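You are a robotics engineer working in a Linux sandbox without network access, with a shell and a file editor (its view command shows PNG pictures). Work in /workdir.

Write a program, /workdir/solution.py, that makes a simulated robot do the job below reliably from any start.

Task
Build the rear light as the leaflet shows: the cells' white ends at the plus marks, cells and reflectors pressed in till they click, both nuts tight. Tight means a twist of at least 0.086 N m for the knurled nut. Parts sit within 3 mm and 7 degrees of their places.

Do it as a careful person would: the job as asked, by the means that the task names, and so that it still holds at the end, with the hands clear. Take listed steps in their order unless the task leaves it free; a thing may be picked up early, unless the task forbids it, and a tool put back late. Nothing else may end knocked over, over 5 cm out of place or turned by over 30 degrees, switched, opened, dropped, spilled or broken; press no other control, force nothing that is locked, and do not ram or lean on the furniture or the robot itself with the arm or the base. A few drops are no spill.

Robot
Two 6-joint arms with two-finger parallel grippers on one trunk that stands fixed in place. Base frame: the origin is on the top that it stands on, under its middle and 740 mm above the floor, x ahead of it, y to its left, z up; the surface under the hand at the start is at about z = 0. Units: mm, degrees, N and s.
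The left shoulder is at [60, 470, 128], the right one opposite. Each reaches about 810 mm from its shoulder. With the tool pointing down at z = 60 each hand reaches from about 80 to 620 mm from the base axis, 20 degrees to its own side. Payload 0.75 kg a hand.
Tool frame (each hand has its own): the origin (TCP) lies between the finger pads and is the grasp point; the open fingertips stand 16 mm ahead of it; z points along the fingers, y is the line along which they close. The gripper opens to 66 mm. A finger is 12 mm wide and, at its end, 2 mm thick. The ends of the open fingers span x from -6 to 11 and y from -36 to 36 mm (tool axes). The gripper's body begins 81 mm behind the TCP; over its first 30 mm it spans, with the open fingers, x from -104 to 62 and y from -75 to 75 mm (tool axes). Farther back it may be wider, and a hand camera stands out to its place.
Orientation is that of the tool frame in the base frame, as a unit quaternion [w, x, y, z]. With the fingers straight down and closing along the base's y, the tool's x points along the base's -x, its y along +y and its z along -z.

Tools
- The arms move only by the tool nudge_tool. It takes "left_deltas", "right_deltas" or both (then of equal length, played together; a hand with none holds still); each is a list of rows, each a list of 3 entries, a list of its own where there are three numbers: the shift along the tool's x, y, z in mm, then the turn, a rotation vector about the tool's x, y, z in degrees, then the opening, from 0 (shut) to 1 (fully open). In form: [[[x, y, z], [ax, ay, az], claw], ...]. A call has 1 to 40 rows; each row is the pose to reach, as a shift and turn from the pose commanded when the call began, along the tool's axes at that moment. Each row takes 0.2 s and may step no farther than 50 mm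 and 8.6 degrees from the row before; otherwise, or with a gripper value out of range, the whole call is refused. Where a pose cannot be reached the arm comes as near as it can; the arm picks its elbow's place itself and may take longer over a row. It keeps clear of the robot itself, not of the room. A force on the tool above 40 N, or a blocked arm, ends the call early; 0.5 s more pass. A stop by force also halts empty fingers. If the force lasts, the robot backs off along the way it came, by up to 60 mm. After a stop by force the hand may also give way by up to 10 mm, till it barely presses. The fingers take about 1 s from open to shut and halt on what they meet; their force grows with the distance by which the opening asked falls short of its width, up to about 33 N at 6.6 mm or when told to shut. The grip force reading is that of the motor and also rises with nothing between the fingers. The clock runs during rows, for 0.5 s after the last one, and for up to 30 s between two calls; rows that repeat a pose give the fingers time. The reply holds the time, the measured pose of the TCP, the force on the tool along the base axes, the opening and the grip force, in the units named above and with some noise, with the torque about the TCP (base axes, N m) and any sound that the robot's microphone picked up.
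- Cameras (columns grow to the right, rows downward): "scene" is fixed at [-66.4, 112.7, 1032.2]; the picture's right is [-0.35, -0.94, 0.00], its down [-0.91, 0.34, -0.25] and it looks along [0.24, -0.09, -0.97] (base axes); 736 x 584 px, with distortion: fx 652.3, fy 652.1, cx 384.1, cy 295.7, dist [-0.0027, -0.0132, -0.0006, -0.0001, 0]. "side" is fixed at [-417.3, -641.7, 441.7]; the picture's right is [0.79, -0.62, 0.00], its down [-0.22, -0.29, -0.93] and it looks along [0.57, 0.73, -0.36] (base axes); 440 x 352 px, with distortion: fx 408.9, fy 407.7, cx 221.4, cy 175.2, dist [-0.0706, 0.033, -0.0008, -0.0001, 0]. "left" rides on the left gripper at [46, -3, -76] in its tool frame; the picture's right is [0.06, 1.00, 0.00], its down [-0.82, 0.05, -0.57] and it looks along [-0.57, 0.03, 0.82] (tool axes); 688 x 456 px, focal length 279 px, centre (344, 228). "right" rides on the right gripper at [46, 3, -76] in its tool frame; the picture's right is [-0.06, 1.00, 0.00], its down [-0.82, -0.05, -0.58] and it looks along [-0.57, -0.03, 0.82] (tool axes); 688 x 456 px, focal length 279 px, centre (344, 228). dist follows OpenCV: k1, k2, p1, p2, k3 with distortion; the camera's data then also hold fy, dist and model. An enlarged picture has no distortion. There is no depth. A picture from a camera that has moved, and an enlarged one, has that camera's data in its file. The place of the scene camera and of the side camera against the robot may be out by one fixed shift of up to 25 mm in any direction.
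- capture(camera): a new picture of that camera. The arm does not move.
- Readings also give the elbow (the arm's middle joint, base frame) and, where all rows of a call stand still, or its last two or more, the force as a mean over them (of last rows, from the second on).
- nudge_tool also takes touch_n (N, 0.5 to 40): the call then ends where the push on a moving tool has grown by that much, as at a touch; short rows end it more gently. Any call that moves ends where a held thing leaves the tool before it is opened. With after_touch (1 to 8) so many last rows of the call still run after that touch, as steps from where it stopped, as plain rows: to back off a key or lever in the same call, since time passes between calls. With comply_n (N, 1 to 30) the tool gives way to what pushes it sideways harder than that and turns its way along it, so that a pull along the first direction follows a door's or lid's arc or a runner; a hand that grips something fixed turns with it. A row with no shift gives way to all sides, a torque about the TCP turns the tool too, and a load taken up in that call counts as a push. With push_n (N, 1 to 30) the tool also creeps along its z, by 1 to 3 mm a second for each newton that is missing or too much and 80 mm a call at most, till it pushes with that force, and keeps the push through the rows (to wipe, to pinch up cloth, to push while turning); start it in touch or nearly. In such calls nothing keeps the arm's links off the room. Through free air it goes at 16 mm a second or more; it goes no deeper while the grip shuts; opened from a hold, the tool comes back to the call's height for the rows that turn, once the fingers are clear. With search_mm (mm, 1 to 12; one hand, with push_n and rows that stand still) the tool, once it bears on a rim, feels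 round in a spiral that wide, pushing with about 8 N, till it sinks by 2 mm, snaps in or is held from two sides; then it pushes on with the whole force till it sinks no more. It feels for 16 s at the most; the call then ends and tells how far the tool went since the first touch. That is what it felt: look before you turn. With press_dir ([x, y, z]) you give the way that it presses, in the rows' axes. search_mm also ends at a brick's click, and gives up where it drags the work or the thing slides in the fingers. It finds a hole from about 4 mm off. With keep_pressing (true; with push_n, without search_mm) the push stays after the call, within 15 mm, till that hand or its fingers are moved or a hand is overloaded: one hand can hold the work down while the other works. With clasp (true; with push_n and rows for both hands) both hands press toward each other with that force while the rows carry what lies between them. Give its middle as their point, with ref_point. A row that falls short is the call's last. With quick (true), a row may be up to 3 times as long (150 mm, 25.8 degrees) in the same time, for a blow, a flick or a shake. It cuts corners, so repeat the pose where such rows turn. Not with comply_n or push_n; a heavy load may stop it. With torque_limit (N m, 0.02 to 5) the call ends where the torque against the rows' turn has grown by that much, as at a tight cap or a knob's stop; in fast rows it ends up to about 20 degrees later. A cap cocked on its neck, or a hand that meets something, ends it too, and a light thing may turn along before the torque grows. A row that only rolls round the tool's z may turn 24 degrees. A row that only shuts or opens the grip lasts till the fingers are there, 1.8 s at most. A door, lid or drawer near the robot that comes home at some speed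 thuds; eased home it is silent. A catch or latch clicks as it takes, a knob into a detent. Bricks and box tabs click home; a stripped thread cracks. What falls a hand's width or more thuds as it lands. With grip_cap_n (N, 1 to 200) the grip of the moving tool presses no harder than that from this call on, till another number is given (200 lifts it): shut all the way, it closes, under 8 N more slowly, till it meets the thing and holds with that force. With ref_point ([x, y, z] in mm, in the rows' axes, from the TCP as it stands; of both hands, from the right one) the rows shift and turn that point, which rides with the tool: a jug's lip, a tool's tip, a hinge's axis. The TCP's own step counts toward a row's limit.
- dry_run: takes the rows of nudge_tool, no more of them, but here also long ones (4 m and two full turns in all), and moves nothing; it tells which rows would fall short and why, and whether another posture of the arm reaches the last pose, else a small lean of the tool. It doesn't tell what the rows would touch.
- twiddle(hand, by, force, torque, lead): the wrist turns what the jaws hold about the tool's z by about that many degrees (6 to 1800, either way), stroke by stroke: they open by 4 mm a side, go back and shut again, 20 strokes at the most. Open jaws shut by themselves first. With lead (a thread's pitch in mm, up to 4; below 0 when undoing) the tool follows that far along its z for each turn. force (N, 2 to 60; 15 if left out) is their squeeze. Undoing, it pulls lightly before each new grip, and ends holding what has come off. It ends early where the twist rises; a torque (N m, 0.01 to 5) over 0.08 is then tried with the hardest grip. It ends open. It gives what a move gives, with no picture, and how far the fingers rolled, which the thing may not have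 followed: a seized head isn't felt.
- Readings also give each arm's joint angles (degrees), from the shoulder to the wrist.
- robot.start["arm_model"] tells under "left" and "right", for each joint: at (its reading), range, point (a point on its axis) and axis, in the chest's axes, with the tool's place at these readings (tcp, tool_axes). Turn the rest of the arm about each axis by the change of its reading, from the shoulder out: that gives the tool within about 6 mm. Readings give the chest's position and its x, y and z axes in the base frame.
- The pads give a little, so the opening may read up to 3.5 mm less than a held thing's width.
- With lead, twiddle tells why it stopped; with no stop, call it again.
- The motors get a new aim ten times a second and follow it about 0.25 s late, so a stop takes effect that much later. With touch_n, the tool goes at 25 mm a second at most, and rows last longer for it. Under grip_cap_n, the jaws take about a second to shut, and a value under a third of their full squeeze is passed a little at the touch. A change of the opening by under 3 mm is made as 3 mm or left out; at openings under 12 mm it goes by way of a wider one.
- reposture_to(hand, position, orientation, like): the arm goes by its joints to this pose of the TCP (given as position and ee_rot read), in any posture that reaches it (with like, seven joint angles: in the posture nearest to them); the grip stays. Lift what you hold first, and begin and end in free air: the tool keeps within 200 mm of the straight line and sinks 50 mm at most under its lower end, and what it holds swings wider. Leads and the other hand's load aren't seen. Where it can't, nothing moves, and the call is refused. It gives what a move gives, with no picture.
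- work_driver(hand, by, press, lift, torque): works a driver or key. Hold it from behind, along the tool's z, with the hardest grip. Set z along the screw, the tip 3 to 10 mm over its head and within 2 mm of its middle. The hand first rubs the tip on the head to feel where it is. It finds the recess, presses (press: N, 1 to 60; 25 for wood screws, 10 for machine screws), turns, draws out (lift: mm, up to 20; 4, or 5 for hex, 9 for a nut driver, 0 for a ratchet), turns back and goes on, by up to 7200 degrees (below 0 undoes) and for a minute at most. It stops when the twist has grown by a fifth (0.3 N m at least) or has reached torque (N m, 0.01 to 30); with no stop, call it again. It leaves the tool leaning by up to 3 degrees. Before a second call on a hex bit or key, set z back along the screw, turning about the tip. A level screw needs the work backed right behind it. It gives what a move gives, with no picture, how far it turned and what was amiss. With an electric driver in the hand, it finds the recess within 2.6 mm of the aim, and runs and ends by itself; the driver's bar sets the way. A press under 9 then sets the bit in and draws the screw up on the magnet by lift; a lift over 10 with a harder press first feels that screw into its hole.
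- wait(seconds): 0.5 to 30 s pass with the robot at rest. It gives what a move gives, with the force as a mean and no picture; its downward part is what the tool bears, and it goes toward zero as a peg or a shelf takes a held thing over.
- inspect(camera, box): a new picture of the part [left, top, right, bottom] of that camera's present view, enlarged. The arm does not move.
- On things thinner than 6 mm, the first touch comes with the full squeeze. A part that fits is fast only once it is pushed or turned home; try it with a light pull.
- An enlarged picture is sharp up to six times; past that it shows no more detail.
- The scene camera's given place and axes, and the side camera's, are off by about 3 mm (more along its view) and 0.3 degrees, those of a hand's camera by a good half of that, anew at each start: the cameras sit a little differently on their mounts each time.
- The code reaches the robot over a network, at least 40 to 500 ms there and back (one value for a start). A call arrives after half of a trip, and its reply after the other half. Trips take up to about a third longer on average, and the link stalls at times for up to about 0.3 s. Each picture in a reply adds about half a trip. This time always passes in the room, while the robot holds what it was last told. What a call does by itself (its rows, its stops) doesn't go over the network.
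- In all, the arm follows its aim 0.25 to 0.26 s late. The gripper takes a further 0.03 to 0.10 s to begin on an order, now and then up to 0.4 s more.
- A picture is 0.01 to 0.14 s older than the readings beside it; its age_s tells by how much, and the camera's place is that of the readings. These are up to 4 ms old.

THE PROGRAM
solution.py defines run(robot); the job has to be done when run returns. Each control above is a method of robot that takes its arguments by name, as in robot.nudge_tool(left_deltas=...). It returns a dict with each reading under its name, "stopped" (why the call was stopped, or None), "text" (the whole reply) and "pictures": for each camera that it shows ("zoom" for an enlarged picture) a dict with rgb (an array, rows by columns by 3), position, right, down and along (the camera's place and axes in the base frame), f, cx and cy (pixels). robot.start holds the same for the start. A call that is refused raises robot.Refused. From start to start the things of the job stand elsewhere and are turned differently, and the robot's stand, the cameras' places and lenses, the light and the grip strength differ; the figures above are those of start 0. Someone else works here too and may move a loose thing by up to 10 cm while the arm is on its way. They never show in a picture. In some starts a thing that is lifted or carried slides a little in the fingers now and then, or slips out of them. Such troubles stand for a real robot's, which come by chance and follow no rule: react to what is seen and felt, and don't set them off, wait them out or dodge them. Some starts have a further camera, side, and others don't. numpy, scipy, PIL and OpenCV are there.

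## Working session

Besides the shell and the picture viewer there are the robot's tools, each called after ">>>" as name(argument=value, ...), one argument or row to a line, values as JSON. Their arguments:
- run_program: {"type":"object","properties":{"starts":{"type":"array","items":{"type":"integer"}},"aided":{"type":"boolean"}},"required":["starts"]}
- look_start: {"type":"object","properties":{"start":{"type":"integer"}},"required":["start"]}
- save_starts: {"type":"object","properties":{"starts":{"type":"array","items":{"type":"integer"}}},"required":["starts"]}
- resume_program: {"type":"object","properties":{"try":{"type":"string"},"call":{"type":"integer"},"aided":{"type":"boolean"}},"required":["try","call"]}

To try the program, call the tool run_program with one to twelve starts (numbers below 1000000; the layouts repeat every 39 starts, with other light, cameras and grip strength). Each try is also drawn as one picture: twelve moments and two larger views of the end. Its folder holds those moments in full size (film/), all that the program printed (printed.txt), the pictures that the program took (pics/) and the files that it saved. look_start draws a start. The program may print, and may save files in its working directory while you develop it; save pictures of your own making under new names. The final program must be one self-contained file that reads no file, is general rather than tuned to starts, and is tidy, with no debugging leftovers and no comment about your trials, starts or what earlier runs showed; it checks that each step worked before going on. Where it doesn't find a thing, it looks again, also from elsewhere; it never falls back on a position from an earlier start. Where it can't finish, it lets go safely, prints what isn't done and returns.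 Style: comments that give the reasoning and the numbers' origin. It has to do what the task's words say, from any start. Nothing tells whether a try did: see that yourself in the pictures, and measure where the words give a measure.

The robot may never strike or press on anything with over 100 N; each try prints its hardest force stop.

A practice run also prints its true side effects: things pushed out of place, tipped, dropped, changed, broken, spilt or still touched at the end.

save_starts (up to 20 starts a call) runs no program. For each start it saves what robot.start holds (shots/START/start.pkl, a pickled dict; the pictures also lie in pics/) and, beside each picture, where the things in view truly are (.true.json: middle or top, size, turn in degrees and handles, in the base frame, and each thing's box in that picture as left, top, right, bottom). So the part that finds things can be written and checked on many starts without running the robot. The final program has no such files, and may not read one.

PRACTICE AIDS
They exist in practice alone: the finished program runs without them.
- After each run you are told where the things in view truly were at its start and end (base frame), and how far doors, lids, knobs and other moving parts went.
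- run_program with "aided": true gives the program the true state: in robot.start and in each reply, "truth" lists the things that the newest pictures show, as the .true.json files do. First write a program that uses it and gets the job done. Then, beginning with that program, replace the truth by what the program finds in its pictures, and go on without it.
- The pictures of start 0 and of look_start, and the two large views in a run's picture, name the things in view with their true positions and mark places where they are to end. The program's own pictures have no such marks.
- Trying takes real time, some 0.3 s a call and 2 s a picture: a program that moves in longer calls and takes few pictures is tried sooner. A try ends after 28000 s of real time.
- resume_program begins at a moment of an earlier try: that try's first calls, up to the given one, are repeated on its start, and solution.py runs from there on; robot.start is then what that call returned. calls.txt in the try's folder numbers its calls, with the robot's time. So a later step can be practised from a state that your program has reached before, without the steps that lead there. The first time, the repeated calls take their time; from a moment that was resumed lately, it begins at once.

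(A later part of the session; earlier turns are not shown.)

>>> run_program(
  starts=[5,8,17],
  aided=true,
)

```text
start 5: the program ran to its end; ended at 1303 s after 927 calls; force stops 1, the hardest at 41 N; side effects: none; picture: runs/027_start5/film.png
truly, at the start (base frame, mm): diode board middle [61.0, -161.0, 7.0], turned -14.0 degrees; mirror cup middle [172.0, -18.0, 5.0], turned 110.0 degrees; light cover middle [371.0, -207.0, 11.0], turned -99.0 degrees; battery cell middle [334.0, 123.0, 12.0], turned -155.0 degrees; prism reflector middle [149.0, -309.0, 5.0], turned -176.0 degrees; knurled nut middle [77.0, -25.0, 6.0], turned 160.0 degrees; battery cell middle [381.0, -15.0, 7.0], turned -160.0 degrees; prism reflector middle [290.0, -336.0, 5.0], turned 132.0 degrees; knurled nut middle [196.0, -211.0, 6.0], turned -30.0 degrees; carrier clip box middle [660.0, 450.0, 55.0], turned -88.0 degrees; lens wipe box middle [660.0, 325.0, 38.0], turned -94.0 degrees
truly, at the end (base frame, mm): diode board middle [260.0, -41.0, 37.0], turned -89.0 degrees; mirror cup middle [260.0, -41.0, 44.0], turned 111.0 degrees; light cover middle [260.0, -41.0, 49.0], turned -90.0 degrees; battery cell middle [261.0, -2.0, 40.0], turned -91.0 degrees; prism reflector middle [260.0, -73.0, 62.0], turned -90.0 degrees; knurled nut middle [260.0, 21.0, 63.0], turned 160.0 degrees; battery cell middle [260.0, -78.0, 39.0], turned -90.0 degrees; prism reflector middle [260.0, -8.0, 62.0], turned -90.0 degrees; knurled nut middle [260.0, -101.0, 62.0], turned -45.0 degrees; scrap tray middle [215.0, 850.0, 15.0], turned -90.0 degrees; rusty sprocket middle [350.0, 870.0, 6.0], turned -80.0 degrees; carrier clip box middle [660.0, 450.0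, 55.0], turned -88.0 degrees; new sprocket middle [240.0, 1010.0, 6.0], turned -65.0 degrees
 [107] check_hand reflector share 0.97 n 57 strain 0.4 moved [-0.1  -0.03  0.19 -0.06 -0.4  -0.06]
   [108] check_cover cover share 0.88 n 75 strain 0.8 moved [-0.24 -0.29  0.12  0.03  0.02 -0.02]
   come_down True calls 2 miss [0.28 0.36 0.26]
   [109] check_hand reflector share 1.00 n 59 strain 0.1 moved [-0.03 -0.01  0.06 -0.08 -0.04 -0.05]
   [110] check_cover cover share 0.91 n 77 strain 0.5 moved [ 0.14  0.07  0.21  0.02 -0.02  0.03]
   come_down True calls 5 miss [ 0.46 -0.34  0.07]
   [111] check_hand reflector share 0.98 n 58 strain 0.3 moved [ 0.01 -0.02 -0.1   0.34 -0.3  -0.07]
   [112] check_cover cover share 0.86 n 72 strain 0.5 moved [-0.13 -0.04 -0.23 -0.   -0.    0.  ]
      lower d 5.0 push 0: part [-0.37 34.02 56.06] tilt [-0.32  0.16] yaw 179.5 F [ 3.7  9.3 11.5] open 42.5
      lower d 1.2 push 0: part [-0.32 34.11 56.12] tilt [-0.39 -0.02] yaw 179.5 F [ 4.1   9.92 12.2 ] open 42.5
      lower d 0.0 push 3: part [-0.29 34.03 56.07] tilt [-0.18 -0.31] yaw 179.3 F [ 2.2  8.4 12.5] open 42.5
      lower d 0.0 push 6: part [-0.33 33.87 55.94] tilt [-0.35 -0.2 ] yaw 179.4 F [ 1.   1.9 12.1] open 42.5
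== make_fast reflector[262.  -6.] | call 906 t 1272.5 real 919
== inspect_seat reflector[262.  -6.] | call 906 t 1272.5 real 919
   [113] sight_holder holder share 0.58 n 56 strain 0.7 moved [ 0.1  -0.27  0.03  0.02  0.    0.02]
   [114] check_place reflector share 0.94 n 83 strain 0.8 moved [ 0.15  0.02  0.78  0.37 -0.1  -0.45]
   seat [  0.05  32.85  55.67  -0.32   0.38 179.93] offset [ 0.5  -0.72  0.59] ([260.0, -8.0, 63.0], -90.0, 0)
== press_home reflector[262.  -6.] | call 909 t 1273.5 real 921
   come_down True calls 5 miss [0.78 0.71 0.22]
      lower d 6.0 push 0: tips [ 1.88 36.46 67.37] tilt [-0.13 -0.32] yaw 66.0 F [ 1.7  5.9 12.7] open 0.0
      lower d 6.0 push 0: tips [ 1.9  36.48 67.26] tilt [-0.18 -0.44] yaw 65.9 F [ 1.8  6.5 15.5] open 0.0
      lower d 0.0 push 3: tips [ 1.8  36.48 67.35] tilt [-0.17 -0.44] yaw 65.9 F [ 3.9  7.9 11.6] open 0.0
      lower d 0.0 push 6: tips [ 1.8  36.38 67.26] tilt [-0.17 -0.42] yaw 65.9 F [ 3.   8.9 15.4] open 0.0
      lower d 0.0 push 9: tips [ 1.69 36.11 67.27] tilt [-0.16 -0.19] yaw 65.9 F [-3.3 -7.  11.7] open 0.0
      lower d 0.0 push 12: tips [ 1.57 35.97 67.19] tilt [-0.13 -0.12] yaw 65.9 F [ 0.7  4.4 19.6] open 0.0
   t 1291.2 call 923 REPLY heard: snap
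      lower d 0.0 push 15: tips [ 1.5  36.11 66.55] tilt [-0.15 -0.17] yaw 65.9 F [ 2.6  8.7 23.7] open 0.0
END calls 927 real 943

start 8: the program ran to its end; ended at 677 s after 519 calls; force stops 21, the hardest at 57 N; side effects: rl cell2 is still touched; picture: runs/027_start8/film.png
truly, at the start (base frame, mm): diode board middle [412.0, 199.0, 7.0], turned -35.0 degrees; mirror cup middle [77.0, 51.0, 5.0], turned -172.0 degrees; light cover middle [363.0, -200.0, 11.0], turned -58.0 degrees; battery cell middle [262.0, 196.0, 10.0], turned 85.0 degrees; prism reflector middle [9.0, -256.0, 5.0], turned 36.0 degrees; knurled nut middle [177.0, -85.0, 6.0], turned 90.0 degrees; battery cell middle [413.0, 83.0, 7.0], turned 37.0 degrees; prism reflector middle [193.0, -291.0, 5.0], turned 57.0 degrees; knurled nut middle [157.0, -153.0, 6.0], turned -3.0 degrees; rear light leaflet middle [585.0, 52.0, 133.0], turned -90.0 degrees
truly, at the end (base frame, mm): diode board middle [260.0, 9.0, 37.0], turned -89.0 degrees; mirror cup middle [261.0, 9.0, 44.0], turned -172.0 degrees; light cover middle [363.0, -200.0, 11.0], turned -58.0 degrees; battery cell middle [259.0, -28.0, 39.0], turned -90.0 degrees; prism reflector middle [9.0, -256.0, 5.0], turned 36.0 degrees; knurled nut middle [177.0, -85.0, 6.0], turned 90.0 degrees; battery cell middle [223.0, -208.0, 36.0], turned -89.0 degrees; prism reflector middle [193.0, -291.0, 5.0], turned 57.0 degrees; knurled nut middle [157.0, -153.0, 6.0], turned -3.0 degrees; carrier clip box middle [660.0, 500.0, 55.0], turned -88.0 degrees
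 (the readings are from after the stop); the commanded pose is now the measured one; trying again
== recover  | call 485 t 635.5 real 454
== set_aside right | call 488 t 639.4 real 457
   t 643.2 call 491 REPLY stopped in row 1 (right hand): the force on the tool passed its limit at 40 N (the readings are from after the stop); the commanded pose is now the measured one
stopped in row 1 (right hand): the force on the tool passed its limit at 40 N (the readings are from after the stop); the commanded pose is now the measured one; trying again
== recover  | call 491 t 643.2 real 460
== set_aside right | call 494 t 647.1 real 463
   t 651.5 call 498 REPLY stopped in row 3 (right hand): the force on the tool passed its limit at 53 N (the readings are from after the stop); the commanded pose is now the measured one
stopped in row 3 (right hand): the force on the tool passed its limit at 53 N (the readings are from after the stop); the commanded pose is now the measured one; trying again
== recover  | call 498 t 651.5 real 467
== set_aside right | call 501 t 655.7 real 470
   t 660.4 call 505 REPLY stopped in row 3 (right hand): the force on the tool passed its limit at 55 N (the readings are from after the stop); the commanded pose is now the measured one
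stopped in row 3 (right hand): the force on the tool passed its limit at 55 N (the readings are from after the stop); the commanded pose is now the measured one; trying again
== recover  | call 505 t 660.4 real 474
== set_aside right | call 508 t 664.3 real 477
   t 668.7 call 512 REPLY stopped in row 3 (right hand): the force on the tool passed its limit at 52 N (the readings are from after the stop); the commanded pose is now the measured one
stopped in row 3 (right hand): the force on the tool passed its limit at 52 N (the readings are from after the stop); the commanded pose is now the measured one; trying again
== recover  | call 512 t 668.7 real 481
== set_aside right | call 515 t 672.6 real 484
   t 677.0 call 519 REPLY stopped in row 3 (right hand): the force on the tool passed its limit at 56 N (the readings are from after the stop); the commanded pose is now the measured one
giving up: stopped in row 3 (right hand): the force on the tool passed its limit at 56 N (the readings are from after the stop); the commanded pose is now the measured one
not done: cell (1 of 2 fitted)
not done: cover (0 of 1 fitted)
not done: knurled nut (0 of 2 fitted)
not done: reflector (0 of 2 fitted)
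END calls 519 real 487

start 17: the program ran to its end; ended at 1343 s after 867 calls; force stops 2, the hardest at 40 N; side effects: none; picture: runs/027_start17/film.png
truly, at the start (base frame, mm): diode board middle [209.0, 232.0, 7.0], turned -129.0 degrees; mirror cup middle [102.0, 178.0, 5.0], turned 112.0 degrees; light cover middle [356.0, 0.0, 11.0], turned 100.0 degrees; battery cell middle [311.0, 241.0, 11.0], turned 129.0 degrees; prism reflector middle [43.0, -226.0, 5.0], turned 99.0 degrees; knurled nut middle [102.0, -192.0, 6.0], turned 15.0 degrees; battery cell middle [226.0, 114.0, 7.0], turned -173.0 degrees; prism reflector middle [217.0, -487.0, 5.0], turned 3.0 degrees; knurled nut middle [200.0, -223.0, 6.0], turned -90.0 degrees; rear light leaflet middle [592.0, 49.0, 133.0], turned -89.0 degrees; lens wipe box middle [660.0, 325.0, 38.0], turned -94.0 degrees
truly, at the end (base frame, mm): diode board middle [261.0, -40.0, 37.0], turned -90.0 degrees; mirror cup middle [261.0, -40.0, 44.0], turned 112.0 degrees; light cover middle [260.0, -40.0, 49.0], turned 90.0 degrees; battery cell middle [259.0, -78.0, 40.0], turned -90.0 degrees; prism reflector middle [259.0, -73.0, 62.0], turned 89.0 degrees; knurled nut middle [260.0, 21.0, 63.0], turned 4.0 degrees; battery cell middle [261.0, -2.0, 39.0], turned -90.0 degrees; prism reflector middle [260.0, -8.0, 62.0], turned 89.0 degrees; knurled nut middle [260.0, -101.0, 63.0], turned 46.0 degrees; carrier clip box middle [660.0, 450.0, 55.0], turned -88.0 degrees
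or share 0.95 n 57 strain 0.1 moved [ 0.    0.02 -0.05  0.02 -0.07 -0.06]
   [117] sight_holder holder share 0.74 n 72 strain 0.7 moved [ 0.15 -0.02 -0.13  0.02 -0.03  0.02]
   come_down True calls 8 miss [0.21 0.09 0.36]
   [118] check_hand reflector share 0.97 n 58 strain 0.5 moved [-0.06 -0.06  0.06  0.34 -0.52 -0.21]
   [119] check_cover cover share 0.85 n 128 strain 0.4 moved [-0.09  0.04  0.03  0.04  0.01  0.01]
   come_down True calls 10 miss [0.57 0.74 0.15]
   [120] check_hand reflector share 0.98 n 59 strain 0.1 moved [-0.01  0.    0.03 -0.12 -0.12 -0.02]
   [121] check_cover cover share 0.85 n 137 strain 0.3 moved [ 0.14  0.06  0.06  0.02  0.   -0.  ]
      lower d 5.8 push 0: part [ -0.6  -31.32  56.91] tilt [-0.23 -0.42] yaw -0.7 F [0.1 2.  7.7] open 42.9
      lower d 1.6 push 0: part [ -0.51 -31.33  56.82] tilt [-0.24 -0.42] yaw -0.7 F [0.52 1.97 7.62] open 42.9
      lower d 0.0 push 3: part [ -0.42 -31.34  56.72] tilt [-0.24 -0.41] yaw -0.9 F [ 1.9  5.4 10.7] open 42.9
      lower d 0.0 push 6: part [ -0.41 -31.43  56.42] tilt [-0.26 -0.44] yaw -0.7 F [ 3.2  8.  15.3] open 42.9
== make_fast reflector[260. -77.] | call 844 t 1308.6 real 882
== inspect_seat reflector[260. -77.] | call 844 t 1308.6 real 882
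   [122] sight_holder holder share 0.78 n 94 strain 0.6 moved [ 0.   -0.02 -0.12  0.03 -0.04  0.03]
   [123] check_place reflector share 0.94 n 83 strain 1.8 moved [-0.07  0.93  1.58  0.31 -0.11 -0.07]
   seat [ -0.41 -31.31  55.97  -0.08   0.3   -0.51] offset [ 1.65 -0.85  0.35] ([259.0, -73.0, 63.0], 90.0, 0)
== press_home reflector[260. -77.] | call 847 t 1310.0 real 885
   come_down True calls 7 miss [0.99 0.92 0.43]
      lower d 6.0 push 0: tips [  2.73 -27.52  67.68] tilt [-0.31  0.08] yaw 63.1 F [ 1.6  5.2 13.3] open 0.0
      lower d 6.0 push 0: tips [  2.77 -27.58  67.66] tilt [-0.44 -0.19] yaw 63.1 F [ 0.7  2.5 16. ] open 0.0
      lower d 0.0 push 3: tips [  2.56 -27.8   67.86] tilt [-0.41 -0.13] yaw 63.1 F [-3.6 -5.   5.7] open 0.0
      lower d 0.0 push 6: tips [  2.55 -27.99  67.76] tilt [-0.4  -0.09] yaw 63.1 F [ 1.3  3.9 13.2] open 0.0
      lower d 0.0 push 9: tips [  2.55 -27.99  67.67] tilt [-0.39 -0.09] yaw 63.1 F [ 3.   5.8 17.2] open 0.0
      lower d 0.0 push 12: tips [  2.57 -27.96  67.56] tilt [-0.41 -0.12] yaw 63.1 F [ 2.6  3.6 19.9] open 0.0
   t 1331.8 call 863 REPLY heard: snap
      lower d 0.0 push 15: tips [  2.4  -28.19  66.87] tilt [-0.27 -0.01] yaw 63.0 F [ 0.4 -0.2 18.2] open 0.0
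END calls 867 real 907
```

```bash
cd /workdir && ls runs | tail -5 && grep -n -v "^   \[\|lower d" runs/027_start8/printed.txt | cut -c1-260 | head -150
```

```text
025_start1
026_start1
027_start17
027_start5
027_start8
1:== survey  | call 6 t 12.9 real 6
2:    [('holder', [265.0, 11.0, 0.0], 1.0), ('leaflet', [496.0, 53.0, 0.0], 0.83), ('tray', [325.0, 231.0, 0.0], 0.82), ('cover', [368.0, -199.0, 0.0], 0.79), ('diode bo', [417.0, 200.0, 0.0], 0.86), ('reflecto', [197.0, -290.0, 0.0], 0.82), ('reflecto', [13.0
3:== step  | call 16 t 12.9 real 26
4:== take diode board[417. 200.] | call 16 t 12.9 real 26
5:== calibrate left | call 16 t 12.9 real 26
14:   come_down True calls 2 miss [ 0.74 -0.18  0.37]
19:   held left [ 0.75  0.19 18.41] lean 0 open 33.4
20:== put_in left diode board[265.  11.] | call 41 t 69.0 real 54
23:   come_down True calls 10 miss [ 0.53 -0.22  0.28]
30:== make_fast diode board[265.  11.] | call 65 t 94.6 real 71
31:== inspect_seat diode board[265.  11.] | call 65 t 94.6 real 71
34:   seat [ 0.45  0.14 30.15 -0.01 -0.16 -0.11] offset [0.47 0.15 0.2 ] ([260.0, 10.0, 37.0], -90.0, 0)
35:== step  | call 70 t 97.6 real 74
36:== sweep mirror cup | call 70 t 97.6 real 74
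37:== take mirror cup[83. 52.] | call 80 t 105.9 real 86
40:   come_down True calls 4 miss [0.92 1.02 0.71]
45:   held left [ 0.66  0.16 17.86] lean 16 open 23.2
46:== put_in left mirror cup[265.  11.] | call 104 t 142.9 real 112
49:   come_down True calls 13 miss [0.6  1.52 0.27]
57:== make_fast mirror cup[265.  11.] | call 132 t 172.8 real 140
58:== inspect_seat mirror cup[265.  11.] | call 132 t 172.8 real 140
61:   seat [ 1.12 -0.48 40.18 -0.24 -0.32 -0.11] offset [0.91 1.43 0.27] ([261.0, 9.0, 44.0], -172.0, 0)
62:== step  | call 137 t 175.3 real 142
63:== take cell[267. 198.] | call 137 t 175.3 real 143
66:   come_down True calls 4 miss [0.46 0.39 0.14]
71:   held left [ 4.51  0.08 11.62] lean 6 open 12.9
72:== put_in left cell[265. -27.] | call 152 t 201.6 real 157
75:   come_down False calls 22 miss [2.95 5.45 0.69]
77:   come_down False calls 27 miss [1.56 2.3  0.64]
79:   come_down True calls 8 miss [ 0.31 -0.25  0.11]
85:== make_fast cell[265. -27.] | call 224 t 286.2 real 210
86:== inspect_seat cell[265. -27.] | call 224 t 286.2 real 210
89:   seat [  0.24 -37.84  45.45  -0.11  11.9    0.07] offset [0.17 6.45 0.12] ([259.0, -28.0, 43.0], -90.0, 17)
90:== press_home cell[265. -27.] | call 229 t 288.9 real 213
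91:   come_down True calls 8 miss [0.8  0.91 0.18]
99:   t 314.6 call 247 REPLY heard: snap
101:== step  | call 249 t 318.0 real 227
102:== take cell[418.  85.] | call 249 t 318.0 real 227
105:   come_down True calls 2 miss [0.56 0.5  0.35]
112:   held left [0.92 0.07 9.98] lean 1 open 12.9
113:== put_in left cell[265.  49.] | call 265 t 335.4 real 239
116:   come_down True calls 17 miss [0.44 0.63 0.18]
123:== make_fast cell[265.  49.] | call 296 t 372.2 real 263
124:== inspect_seat cell[265.  49.] | call 296 t 372.2 real 263
127:   seat [ -0.25  37.59  43.5    1.52 -11.91  -0.89] offset [0.61 4.5  1.95] ([260.0, 48.0, 42.0], -92.0, 17)
128:== press_home cell[265.  49.] | call 301 t 375.4 real 265
129:   come_down True calls 10 miss [0.65 0.13 0.49]
141:== inspect_seat cell[265.  49.] | call 326 t 406.4 real 283
144:   seat [ -0.35  38.13  42.39   2.82 -11.91   1.18] offset [0.56 3.39 2.88] ([260.0, 48.0, 42.0], -92.0, 16)
145:== press_home cell[265.  49.] | call 331 t 409.0 real 285
146:   come_down True calls 2 miss [0.43 0.1  0.35]
157:the cell does not click; trying again
158:== recover  | call 347 t 428.0 real 296
159:== step  | call 350 t 431.9 real 298
160:== take cell[264.  49.] | call 350 t 431.9 real 299
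161:== calibrate right | call 352 t 442.1 real 305
170:   come_down True calls 5 miss [ 0.47 -1.12  0.19]
175:   held right [ 5.11  0.05 22.64] lean 25 open 12.9
176:== set_aside right | call 380 t 493.5 real 337
177:   t 502.8 call 383 REPLY stopped in row 6 (right hand): the force on the tool passed its limit at 40 N (the readings are from after the stop); the commanded pose is now the measured one
178:stopped in row 6 (right hand): the force on the tool passed its limit at 40 N (the readings are from after the stop); the commanded pose is now the measured one; trying again
179:== recover  | call 383 t 502.8 real 344
180:== step  | call 386 t 506.9 real 346
181:== set_aside right | call 386 t 506.9 real 347
182:   t 512.3 call 390 REPLY stopped in row 3 (right hand): the force on the tool passed its limit at 49 N (the readings are from after the stop); the commanded pose is now the measured one
183:stopped in row 3 (right hand): the force on the tool passed its limit at 49 N (the readings are from after the stop); the commanded pose is now the measured one; trying again
184:== recover  | call 390 t 512.3 real 351
185:== step  | call 393 t 516.3 real 354
186:== set_aside right | call 393 t 516.3 real 354
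187:   t 521.9 call 397 REPLY stopped in row 3 (right hand): the force on the tool passed its limit at 52 N (the readings are from after the stop); the commanded pose is now the measured one
188:stopped in row 3 (right hand): the force on the tool passed its limit at 52 N (the readings are from after the stop); the commanded pose is now the measured one; trying again
189:== recover  | call 397 t 521.9 real 359
190:== step  | call 400 t 525.8 real 362
191:== set_aside right | call 400 t 525.8 real 362
192:   t 531.7 call 404 REPLY stopped in row 3 (right hand): the force on the tool passed its limit at 53 N (the readings are from after the stop); the commanded pose is now the measured one
193:stopped in row 3 (right hand): the force on the tool passed its limit at 53 N (the readings are from after the stop); the commanded pose is now the measured one; trying again
194:== recover  | call 404 t 531.7 real 368
195:== step  | call 407 t 535.8 real 370
196:== set_aside right | call 407 t 535.8 real 370
197:   t 540.3 call 410 REPLY stopped in row 1 (right hand): the force on the tool passed its limit at 40 N (the readings are from after the stop); the commanded pose is now the measured one
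198:stopped in row 1 (right hand): the force on the tool passed its limit at 40 N (the readings are from after the stop); the commanded pose is now the measured one; trying again
199:== recover  | call 410 t 540.3 real 375
200:== step  | call 413 t 544.2 real 377
201:== set_aside right | call 413 t 544.2 real 377
202:   t 549.6 call 417 REPLY stopped in row 2 (right hand): the force on the tool passed its limit at 56 N (the readings are from after the stop); the commanded pose is now the measured one
203:stopped in row 2 (right hand): the force on the tool passed its limit at 56 N (the readings are from after the stop); the commanded pose is now the measured one; trying again
204:== recover  | call 417 t 549.6 real 383
205:== step  | call 420 t 553.5 real 385
206:== set_aside right | call 420 t 553.5 real 385
207:   t 559.1 call 424 REPLY stopped in row 3 (right hand): the force on the tool passed its limit at 55 N (the readings are from after the stop); the commanded pose is now the measured one
208:stopped in row 3 (right hand): the force on the tool passed its limit at 55 N (the readings are from after the stop); the commanded pose is now the measured one; trying again
209:== recover  | call 424 t 559.1 real 391
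210:== step  | call 427 t 563.0 real 394
211:== set_aside right | call 427 t 563.0 real 394
212:   t 568.5 call 431 REPLY stopped in row 3 (right hand): the force on the tool passed its limit at 53 N (the readings are from after the stop); the commanded pose is now the measured one
213:stopped in row 3 (right hand): the force on the tool passed its limit at 53 N (the readings are from after the stop); the commanded pose is now the measured one; trying again
214:== recover  | call 431 t 568.5 real 399
215:== step  | call 434 t 572.4 real 402
216:== set_aside right | call 434 t 572.4 real 402
217:   t 577.7 call 438 REPLY stopped in row 3 (right hand): the force on the tool passed its limit at 56 N (the readings are from after the stop); the commanded pose is now the measured one
218:stopped in row 3 (right hand): the force on the tool passed its limit at 56 N (the readings are from after the stop); the commanded pose is now the measured one; trying again
219:== recover  | call 438 t 577.7 real 408
220:== step  | call 441 t 581.8 real 410
221:== set_aside right | call 441 t 581.8 real 410
222:   t 587.4 call 445 REPLY stopped in row 3 (right hand): the force on the tool passed its limit at 52 N (the readings are from after the stop); the commanded pose is now the measured one
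223:giving up: stopped in row 3 (right hand): the force on the tool passed its limit at 52 N (the readings are from after the stop); the commanded pose is now the measured one
224:== set_aside right | call 445 t 587.4 real 416
225:   t 592.6 call 450 REPLY stopped in row 3 (right hand): the force on the tool passed its limit at 52 N (the readings are from after the stop); the commanded pose is now the measured one
226:stopped in row 3 (right hand): the force on the tool passed its limit at 52 N (the readings are from after the stop); the commanded pose is now the measured one; trying again
227:== recover  | call 450 t 592.6 real 420
228:== set_aside right | call 453 t 596.7 real 423
229:   t 601.2 call 457 REPLY stopped in row 3 (right hand): the force on the tool passed its limit at 50 N (the readings are from after the stop); the commanded pose is now the measured one
230:stopped in row 3 (right hand): the force on the tool passed its limit at 50 N (the readings are from after the stop); the commanded pose is now the measured one; trying again
231:== recover  | call 457 t 601.2 real 427
232:== set_aside right | call 460 t 605.2 real 430
233:   t 609.6 call 464 REPLY stopped in row 2 (right hand): the force on the tool passed its limit at 53 N (the readings are from after the stop); the commanded pose is now the measured one
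234:stopped in row 2 (right hand): the force on the tool passed its limit at 53 N (the readings are from after the stop); the commanded pose is now the measured one; trying again
235:== recover  | call 464 t 609.6 real 434
236:== set_aside right | call 467 t 613.8 real 437
237:   t 618.5 call 471 REPLY stopped in row 3 (right hand): the force on the tool passed its limit at 57 N (the readings are from after the stop); the commanded pose is now the measured one
238:stopped in row 3 (right hand): the force on the tool passed its limit at 57 N (the readings are from after the stop); the commanded pose is now the measured one; trying again
239:== recover  | call 471 t 618.5 real 441
240:== set_aside right | call 474 t 622.5 real 444
241:   t 626.8 call 478 REPLY stopped in row 3 (right hand): the force on the tool passed its limit at 52 N (the readings are from after the stop); the commanded pose is now the measured one
242:stopped in row 3 (right hand): the force on the tool passed its limit at 52 N (the readings are from after the stop); the commanded pose is now the measured one; trying again
243:== recover  | call 478 t 626.8 real 448
244:== set_aside right | call 481 t 630.7 real 451
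245:   t 635.5 call 485 REPLY stopped in row 3 (right hand): the force on the tool passed its limit at 55 N (the readings are from after the stop); the commanded pose is now the measured one
246:stopped in row 3 (right hand): the force on the tool passed its limit at 55 N (the readings are from after the stop); the commanded pose is now the measured one; trying again
247:== recover  | call 485 t 635.5 real 454
248:== set_aside right | call 488 t 639.4 real 457
249:   t 643.2 call 491 REPLY stopped in row 1 (right hand): the force on the tool passed its limit at 40 N (the readings are from after the stop); the commanded pose is now the measured one
250:stopped in row 1 (right hand): the force on the tool passed its limit at 40 N (the readings are from after the stop); the commanded pose is now the measured one; trying again
251:== recover  | call 491 t 643.2 real 460
252:== set_aside right | call 494 t 647.1 real 463
253:   t 651.5 call 498 REPLY stopped in row 3 (right hand): the force on the tool passed its limit at 53 N (the readings are from after the stop); the commanded pose is now the measured one
254:stopped in row 3 (right hand): the force on the tool passed its limit at 53 N (the readings are from after the stop); the commanded pose is now the measured one; trying again
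255:== recover  | call 498 t 651.5 real 467
256:== set_aside right | call 501 t 655.7 real 470
257:   t 660.4 call 505 REPLY stopped in row 3 (right hand): the force on the tool passed its limit at 55 N (the readings are from after the stop); the commanded pose is now the measured one
258:stopped in row 3 (right hand): the force on the tool passed its limit at 55 N (the readings are from after the stop); the commanded pose is now the measured one; trying again
259:== recover  | call 505 t 660.4 real 474
260:== set_aside right | call 508 t 664.3 real 477
261:   t 668.7 call 512 REPLY stopped in row 3 (right hand): the force on the tool passed its limit at 52 N (the readings are from after the stop); the commanded pose is now the measured one
262:stopped in row 3 (right hand): the force on the tool passed its limit at 52 N (the readings are from after the stop); the commanded pose is now the measured one; trying again
263:== recover  | call 512 t 668.7 real 481
264:== set_aside right | call 515 t 672.6 real 484
265:   t 677.0 call 519 REPLY stopped in row 3 (right hand): the force on the tool passed its limit at 56 N (the readings are from after the stop); the commanded pose is now the measured one
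266:giving up: stopped in row 3 (right hand): the force on the tool passed its limit at 56 N (the readings are from after the stop); the commanded pose is now the measured one
267:not done: cell (1 of 2 fitted)
```

View /workdir/runs/027_start8/film.png

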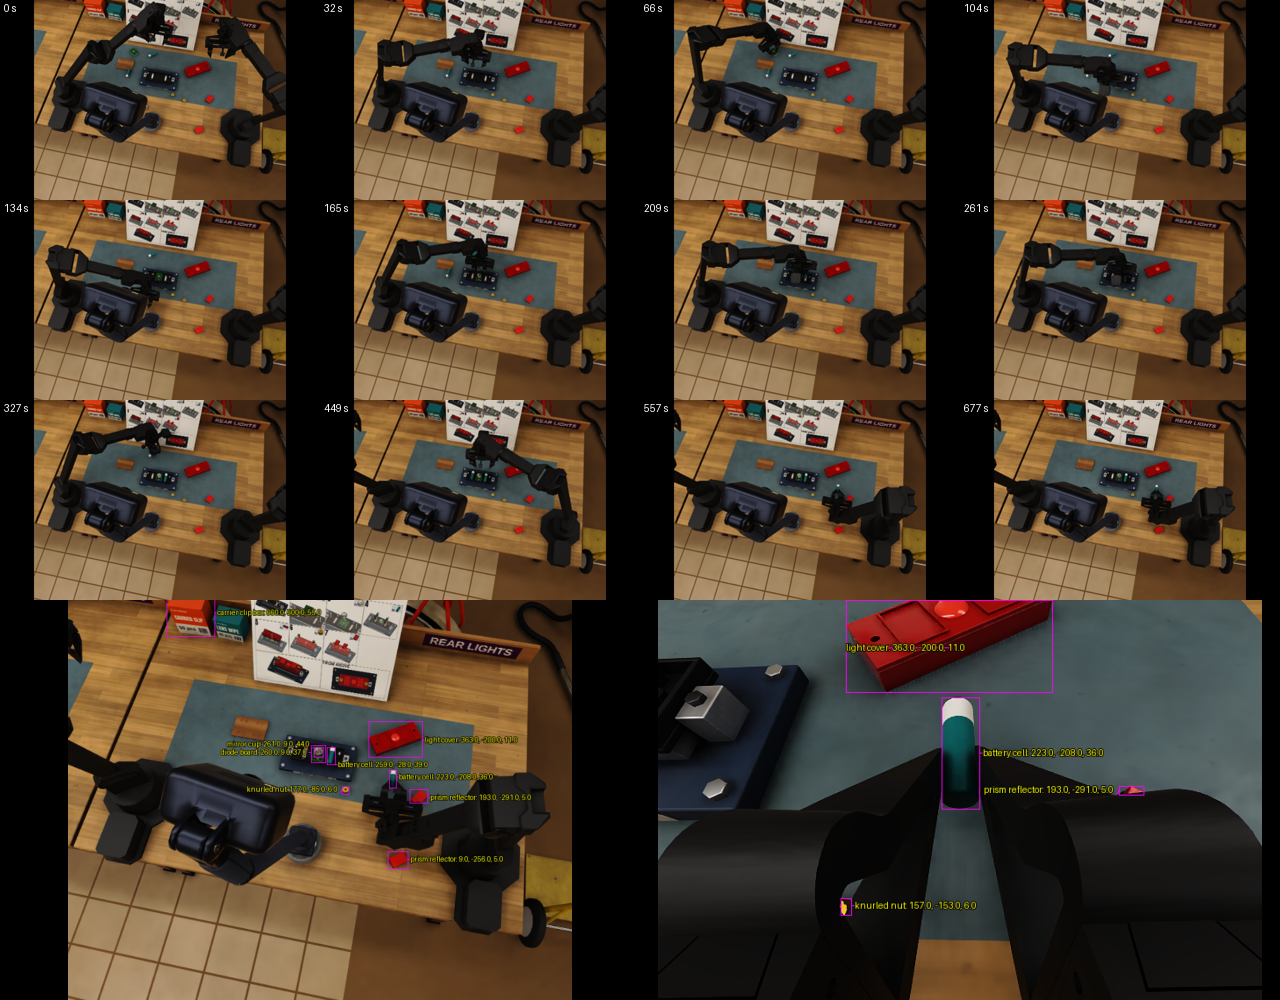

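```bash
cd /workdir && sed -n 63,180p runs/027_start8/printed.txt | cut -c1-200
```

```text
== take cell[267. 198.] | call 137 t 175.3 real 143
   [23] measure cell share 1.00 n 107 strain 1.2 moved [ 1.26  2.58 -1.48  3.2   0.06  0.22]
   [24] measure cell share 0.98 n 105 strain 0.8 moved [ 0.19  0.8  -1.6   2.77  0.23 -0.04]
   come_down True calls 4 miss [0.46 0.39 0.14]
      lower d 6.0 push 0: tips [  4.32 185.46  16.57] tilt [-5.93  0.7 ] yaw -5.6 F [ 0.6 -0.6  4.7] open 23.2
      lower d 6.0 push 0: tips [  5.09 185.47  10.27] tilt [-5.95  0.75] yaw -5.7 F [ 0.3 -1.3  5.6] open 23.2
      lower d 2.7 push 0: tips [  5.31 185.03   6.76] tilt [-5.89  0.76] yaw -5.7 F [-0.1 -0.4  4.9] open 23.2
   [25] check_hand cell share 0.95 n 69 strain 0.9 moved [ 0.15 -1.28 -0.2  -0.39 -0.01 -0.02]
   held left [ 4.51  0.08 11.62] lean 6 open 12.9
== put_in left cell[265. -27.] | call 152 t 201.6 real 157
   [26] check_hand cell share 0.81 n 59 strain 0.1 moved [ 0.02  0.04 -0.15  0.04  0.02  0.08]
   [27] sight_holder holder share 0.93 n 168 strain 1.0 moved [-0.    0.02  0.42 -0.02 -0.03  0.03]
   come_down False calls 22 miss [2.95 5.45 0.69]
   [28] check_hand cell share 0.85 n 62 strain 0.1 moved [ 0.02  0.01 -0.03 -0.01 -0.01  0.12]
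   come_down False calls 27 miss [1.56 2.3  0.64]
   [29] check_hand cell share 0.85 n 61 strain 0.1 moved [-0.02 -0.01  0.03 -0.02 -0.03  0.09]
   come_down True calls 8 miss [ 0.31 -0.25  0.11]
   [30] check_hand cell share 0.81 n 58 strain 0.1 moved [ 0.01 -0.   -0.01  0.04  0.04 -0.03]
      lower d 6.0 push 0: part [  0.05 -37.74  46.54] tilt [ 0.03 11.95] yaw -0.0 F [-0.3  0.1  5.8] open 12.9
      lower d 6.0 push 0: part [  0.55 -37.55  44.85] tilt [-0.06 12.11] yaw -0.0 F [ 0.  -0.9 11. ] open 12.9
      lower d 0.0 push 3: part [  0.51 -37.43  44.73] tilt [ 0.   12.13] yaw -0.1 F [-3.6  4.2  4.3] open 12.9
      lower d 0.0 push 6: part [  0.54 -37.33  44.65] tilt [-0.06 12.08] yaw -0.1 F [-2.3  3.6  7.2] open 12.9
== make_fast cell[265. -27.] | call 224 t 286.2 real 210
== inspect_seat cell[265. -27.] | call 224 t 286.2 real 210
   [31] sight_holder holder share 0.95 n 243 strain 1.0 moved [ 0.   -0.16  0.21  0.09 -0.    0.07]
   [32] check_place cell share 0.99 n 106 strain 0.7 moved [ 0.02  0.43 -0.7   0.12  0.03 -0.03]
   seat [  0.24 -37.84  45.45  -0.11  11.9    0.07] offset [0.17 6.45 0.12] ([259.0, -28.0, 43.0], -90.0, 17)
== press_home cell[265. -27.] | call 229 t 288.9 real 213
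   come_down True calls 8 miss [0.8  0.91 0.18]
      lower d 6.0 push 0: tips [  1.28 -41.59  54.68] tilt [-0.01  0.47] yaw -67.8 F [  6.2 -14.8   2. ] open 0.0
      lower d 0.0 push 3: tips [  0.3  -40.98  54.55] tilt [0.28 0.3 ] yaw -67.7 F [-0.1 -1.7 -3.3] open 0.0
      lower d 0.0 push 6: tips [  0.47 -39.45  52.48] tilt [ 0.19 -0.02] yaw -67.8 F [-0.3  1.1 -1.5] open 0.0
      lower d 6.0 push 6: tips [  0.35 -38.97  49.9 ] tilt [0.14 0.11] yaw -67.8 F [  4.6 -11.    8. ] open 0.0
      lower d 0.0 push 9: tips [  0.37 -39.02  49.89] tilt [0.12 0.15] yaw -67.8 F [ 2.5 -3.9  5.6] open 0.0
      lower d 0.0 push 12: tips [  0.36 -38.83  49.89] tilt [ 0.22 -0.01] yaw -67.7 F [-5.9 12.4  3.4] open 0.0
      lower d 0.0 push 15: tips [  0.77 -39.03  48.21] tilt [ 0.15 -0.18] yaw -67.8 F [-3.   9.2  6.1] open 0.0
   t 314.6 call 247 REPLY heard: snap
      lower d 4.6 push 15: tips [  0.07 -38.95  45.7 ] tilt [ 0.16 -0.14] yaw -67.8 F [ 2.8 -8.3 15.6] open 0.0
== step  | call 249 t 318.0 real 227
== take cell[418.  85.] | call 249 t 318.0 real 227
   [33] measure cell share 0.91 n 97 strain 0.6 moved [-0.7   0.03 -1.25  0.72  0.59 -0.76]
   [34] measure cell share 0.96 n 103 strain 0.8 moved [ 0.1   1.14 -1.91  0.77 -0.04  0.12]
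   come_down True calls 2 miss [0.56 0.5  0.35]
      lower d 6.0 push 0: tips [153.95  72.7   15.19] tilt [ 0.22 -0.61] yaw -52.8 F [ 1.9 -1.7  4.9] open 23.5
      lower d 6.0 push 0: tips [154.51  72.55  10.18] tilt [ 0.28 -0.69] yaw -52.8 F [ 0.7 -2.1  3.5] open 23.5
      lower d 5.0 push 0: tips [154.31  72.5    6.48] tilt [ 0.27 -0.67] yaw -52.8 F [ 1.  -0.8  3.5] open 23.5
      lower d 1.3 push 0: tips [154.21  72.61   6.18] tilt [ 0.3 -0.7] yaw -52.8 F [ 0.89 -1.27  3.76] open 23.5
      lower d 0.0 push 3: tips [153.1   74.07   2.16] tilt [ 0.74 -1.18] yaw -52.8 F [-4.2  4.5  1.5] open 23.5
   [35] check_hand cell share 0.80 n 57 strain 0.7 moved [ 0.1  -0.89  0.45 -0.04  0.07 -0.12]
   held left [0.92 0.07 9.98] lean 1 open 12.9
== put_in left cell[265.  49.] | call 265 t 335.4 real 239
   [36] check_hand cell share 0.80 n 56 strain 0.8 moved [-0.01 -0.55  0.73  2.28  0.18 -0.05]
   [37] sight_holder holder share 0.91 n 125 strain 0.5 moved [-0.01  0.15 -0.01 -0.01 -0.02 -0.03]
   come_down True calls 17 miss [0.44 0.63 0.18]
   [38] check_hand cell share 1.00 n 71 strain 0.1 moved [ 0.01  0.01 -0.04  0.02 -0.06  0.02]
      lower d 6.0 push 0: part [ 0.32 37.83 46.78] tilt [  0.05 -12.16] yaw -0.1 F [ 0.8 -0.6  5.6] open 12.9
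      lower d 6.0 push 0: part [ 0.52 37.86 44.66] tilt [ -0.03 -11.98] yaw -0.3 F [ 1.5 -1.5  9.8] open 12.9
      lower d 0.0 push 3: part [ 0.61 37.87 43.67] tilt [ -0.06 -11.92] yaw -0.3 F [ 1.8 -2.5 12.2] open 12.9
      lower d 6.0 push 3: part [ 0.81 37.98 41.75] tilt [ -0.17 -11.67] yaw -0.5 F [ 2.8 -4.7 16.3] open 12.9
      lower d 0.0 push 6: part [ 0.8  38.01 41.75] tilt [ -0.18 -11.65] yaw -0.5 F [ 1.3  1.3 13.9] open 12.9
== make_fast cell[265.  49.] | call 296 t 372.2 real 263
== inspect_seat cell[265.  49.] | call 296 t 372.2 real 263
   [39] sight_holder holder share 0.93 n 211 strain 0.4 moved [ 0.08  0.04  0.12  0.    0.01 -0.01]
   [40] check_place cell share 0.70 n 76 strain 1.9 moved [ 0.04  1.37 -1.1  -1.54 -0.79  0.91]
   seat [ -0.25  37.59  43.5    1.52 -11.91  -0.89] offset [0.61 4.5  1.95] ([260.0, 48.0, 42.0], -92.0, 17)
== press_home cell[265.  49.] | call 301 t 375.4 real 265
   come_down True calls 10 miss [0.65 0.13 0.49]
      lower d 6.0 push 0: tips [ 0.57 33.14 48.6 ] tilt [-0.19  0.37] yaw -64.5 F [0.9 0.2 5.3] open 0.0
      lower d 6.0 push 0: tips [ 0.56 33.   48.53] tilt [-0.29  0.59] yaw -64.5 F [ 2.5 -1.8 15.6] open 0.0
      lower d 0.0 push 3: tips [ 0.65 33.06 48.59] tilt [-0.21  0.67] yaw -64.5 F [ 1.1 -0.6  9.7] open 0.0
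      lower d 0.0 push 6: tips [ 0.65 33.07 48.5 ] tilt [-0.21  0.67] yaw -64.5 F [ 4.2 -5.  11.5] open 0.0
      lower d 0.0 push 9: tips [ 0.65 33.15 48.51] tilt [-0.24  0.73] yaw -64.5 F [ 5.2 -9.  17.1] open 0.0
      lower d 0.0 push 12: tips [ 0.65 33.15 48.51] tilt [-0.24  0.73] yaw -64.5 F [ 4.1 -7.3 19.9] open 0.0
      lower d 0.0 push 15: tips [ 0.64 33.27 48.51] tilt [-0.25  0.74] yaw -64.4 F [-0.9  3.5 17.7] open 0.0
      lower d 0.0 push 18: tips [ 0.65 33.26 48.41] tilt [-0.23  0.71] yaw -64.4 F [ 4.1 -5.  24.3] open 0.0
      lower d 0.0 push 21: tips [ 0.65 33.35 48.41] tilt [-0.23  0.7 ] yaw -64.4 F [ 1.3 -1.2 27. ] open 0.0
      lower d 0.0 push 24: tips [ 0.74 33.37 48.41] tilt [-0.24  0.72] yaw -64.4 F [ 1.1 -3.9 31.8] open 0.0
      lower d 0.0 push 27: tips [ 0.7  33.37 48.39] tilt [-0.17  0.75] yaw -64.4 F [ 2.1 -2.6 34.6] open 0.0
== inspect_seat cell[265.  49.] | call 326 t 406.4 real 283
   [41] sight_holder holder share 0.86 n 221 strain 0.7 moved [-0.09 -0.19  0.16  0.05  0.01  0.02]
   [42] check_place cell share 0.75 n 79 strain 1.6 moved [ 0.18 -1.07  0.6   0.5   0.6  -2.11]
   seat [ -0.35  38.13  42.39   2.82 -11.91   1.18] offset [0.56 3.39 2.88] ([260.0, 48.0, 42.0], -92.0, 16)
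== press_home cell[265.  49.] | call 331 t 409.0 real 285
   come_down True calls 2 miss [0.43 0.1  0.35]
      lower d 6.0 push 0: tips [ 1.12 34.54 48.31] tilt [0.04 0.32] yaw -64.3 F [ 1.7 -2.9  9.4] open 0.0
      lower d 6.0 push 0: tips [ 1.12 34.46 48.32] tilt [-0.08  0.58] yaw -64.3 F [ 0.4 -0.7 16.9] open 0.0
      lower d 0.0 push 3: tips [ 1.22 34.55 48.31] tilt [-0.08  0.57] yaw -64.3 F [-3.1  6.8  6.2] open 0.0
      lower d 0.0 push 6: tips [ 1.25 34.6  48.34] tilt [-0.14  0.5 ] yaw -64.4 F [-2.6  3.7  9.3] open 0.0
      lower d 0.0 push 9: tips [ 1.25 34.6  48.34] tilt [-0.14  0.5 ] yaw -64.4 F [ 3.5 -5.6 15.6] open 0.0
      lower d 0.0 push 12: tips [ 1.26 34.59 48.23] tilt [-0.09  0.39] yaw -64.4 F [ 1.  -2.7 19. ] open 0.0
      lower d 0.0 push 15: tips [ 1.25 34.62 48.23] tilt [-0.1   0.41] yaw -64.4 F [ 0.2 -0.2 22.3] open 0.0
      lower d 0.0 push 18: tips [ 1.25 34.62 48.23] tilt [-0.1   0.41] yaw -64.4 F [ 1.6 -3.7 27.4] open 0.0
      lower d 0.0 push 21: tips [ 1.28 34.62 48.15] tilt [-0.17  0.37] yaw -64.4 F [-1.9  3.7 28.4] open 0.0
      lower d 0.0 push 24: tips [ 1.28 34.62 48.15] tilt [-0.17  0.37] yaw -64.4 F [ 3.6 -6.3 35.3] open 0.0
the cell does not click; trying again
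== recover  | call 347 t 428.0 real 296
== step  | call 350 t 431.9 real 298
== take cell[264.  49.] | call 350 t 431.9 real 299
== calibrate right | call 352 t 442.1 real 305
   [43] find_mount other share 0.97 n 112 strain 1.3 moved [-0.48  0.9  -2.1  -0.02 -0.    0.02]
   [44] sight_holder holder share 0.85 n 262 strain 2.3 moved [ 4.37 -6.88 -7.87  1.32 -2.45  5.38]
   [45] sight_holder holder share 0.91 n 171 strain 0.7 moved [-0.25 -0.11 -0.11  0.18 -0.06  0.02]
   [46] sight_holder holder share 0.90 n 260 strain 2.2 moved [-0.42 -1.7  -0.6   0.23 -0.08  0.01]
   [47] sight_holder holder share 0.92 n 228 strain 0.9 moved [ 0.18 -0.04  0.39  0.01 -0.09 -0.09]
   [48] sight_holder holder share 0.92 n 211 strain 1.2 moved [-0.5  -0.08  0.53  0.01 -0.   -0.03]
   [49] measure cell share 0.93 n 100 strain 0.9 moved [-0.31  0.6  -0.68  3.44 -1.27  1.48]
   [50] measure cell share 0.93 n 100 strain 0.2 moved [ 0.04  0.18 -0.36  1.08 -0.09  0.08]
   come_down True calls 5 miss [ 0.47 -1.12  0.19]
      lower d 6.0 push 0: tips [-8.69 37.2  45.77] tilt [-23.88  -0.  ] yaw -179.3 F [-0.5 -0.8  3.6] open 18.9
      lower d 4.5 push 0: tips [-8.91 36.62 40.64] tilt [-23.86  -0.14] yaw -179.4 F [0.4 2.9 4.3] open 18.9
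   [51] check_hand cell share 0.16 n 12 strain 2.0 moved [-0.25  2.3   0.96 -0.55  0.04 -0.84]
   [52] check_hand cell share 1.00 n 65 strain 2.5 moved [  0.3    0.09   7.06 -29.01   1.3    0.43]
   held right [ 5.11  0.05 22.64] lean 25 open 12.9
== set_aside right | call 380 t 493.5 real 337
   t 502.8 call 383 REPLY stopped in row 6 (right hand): the force on the tool passed its limit at 40 N (the readings are from after the stop); the commanded pose is now the measured one
stopped in row 6 (right hand): the force on the tool passed its limit at 40 N (the readings are from after the stop); the commanded pose is now the measured one; trying again
== recover  | call 383 t 502.8 real 344
== step  | call 386 t 506.9 real 346
```

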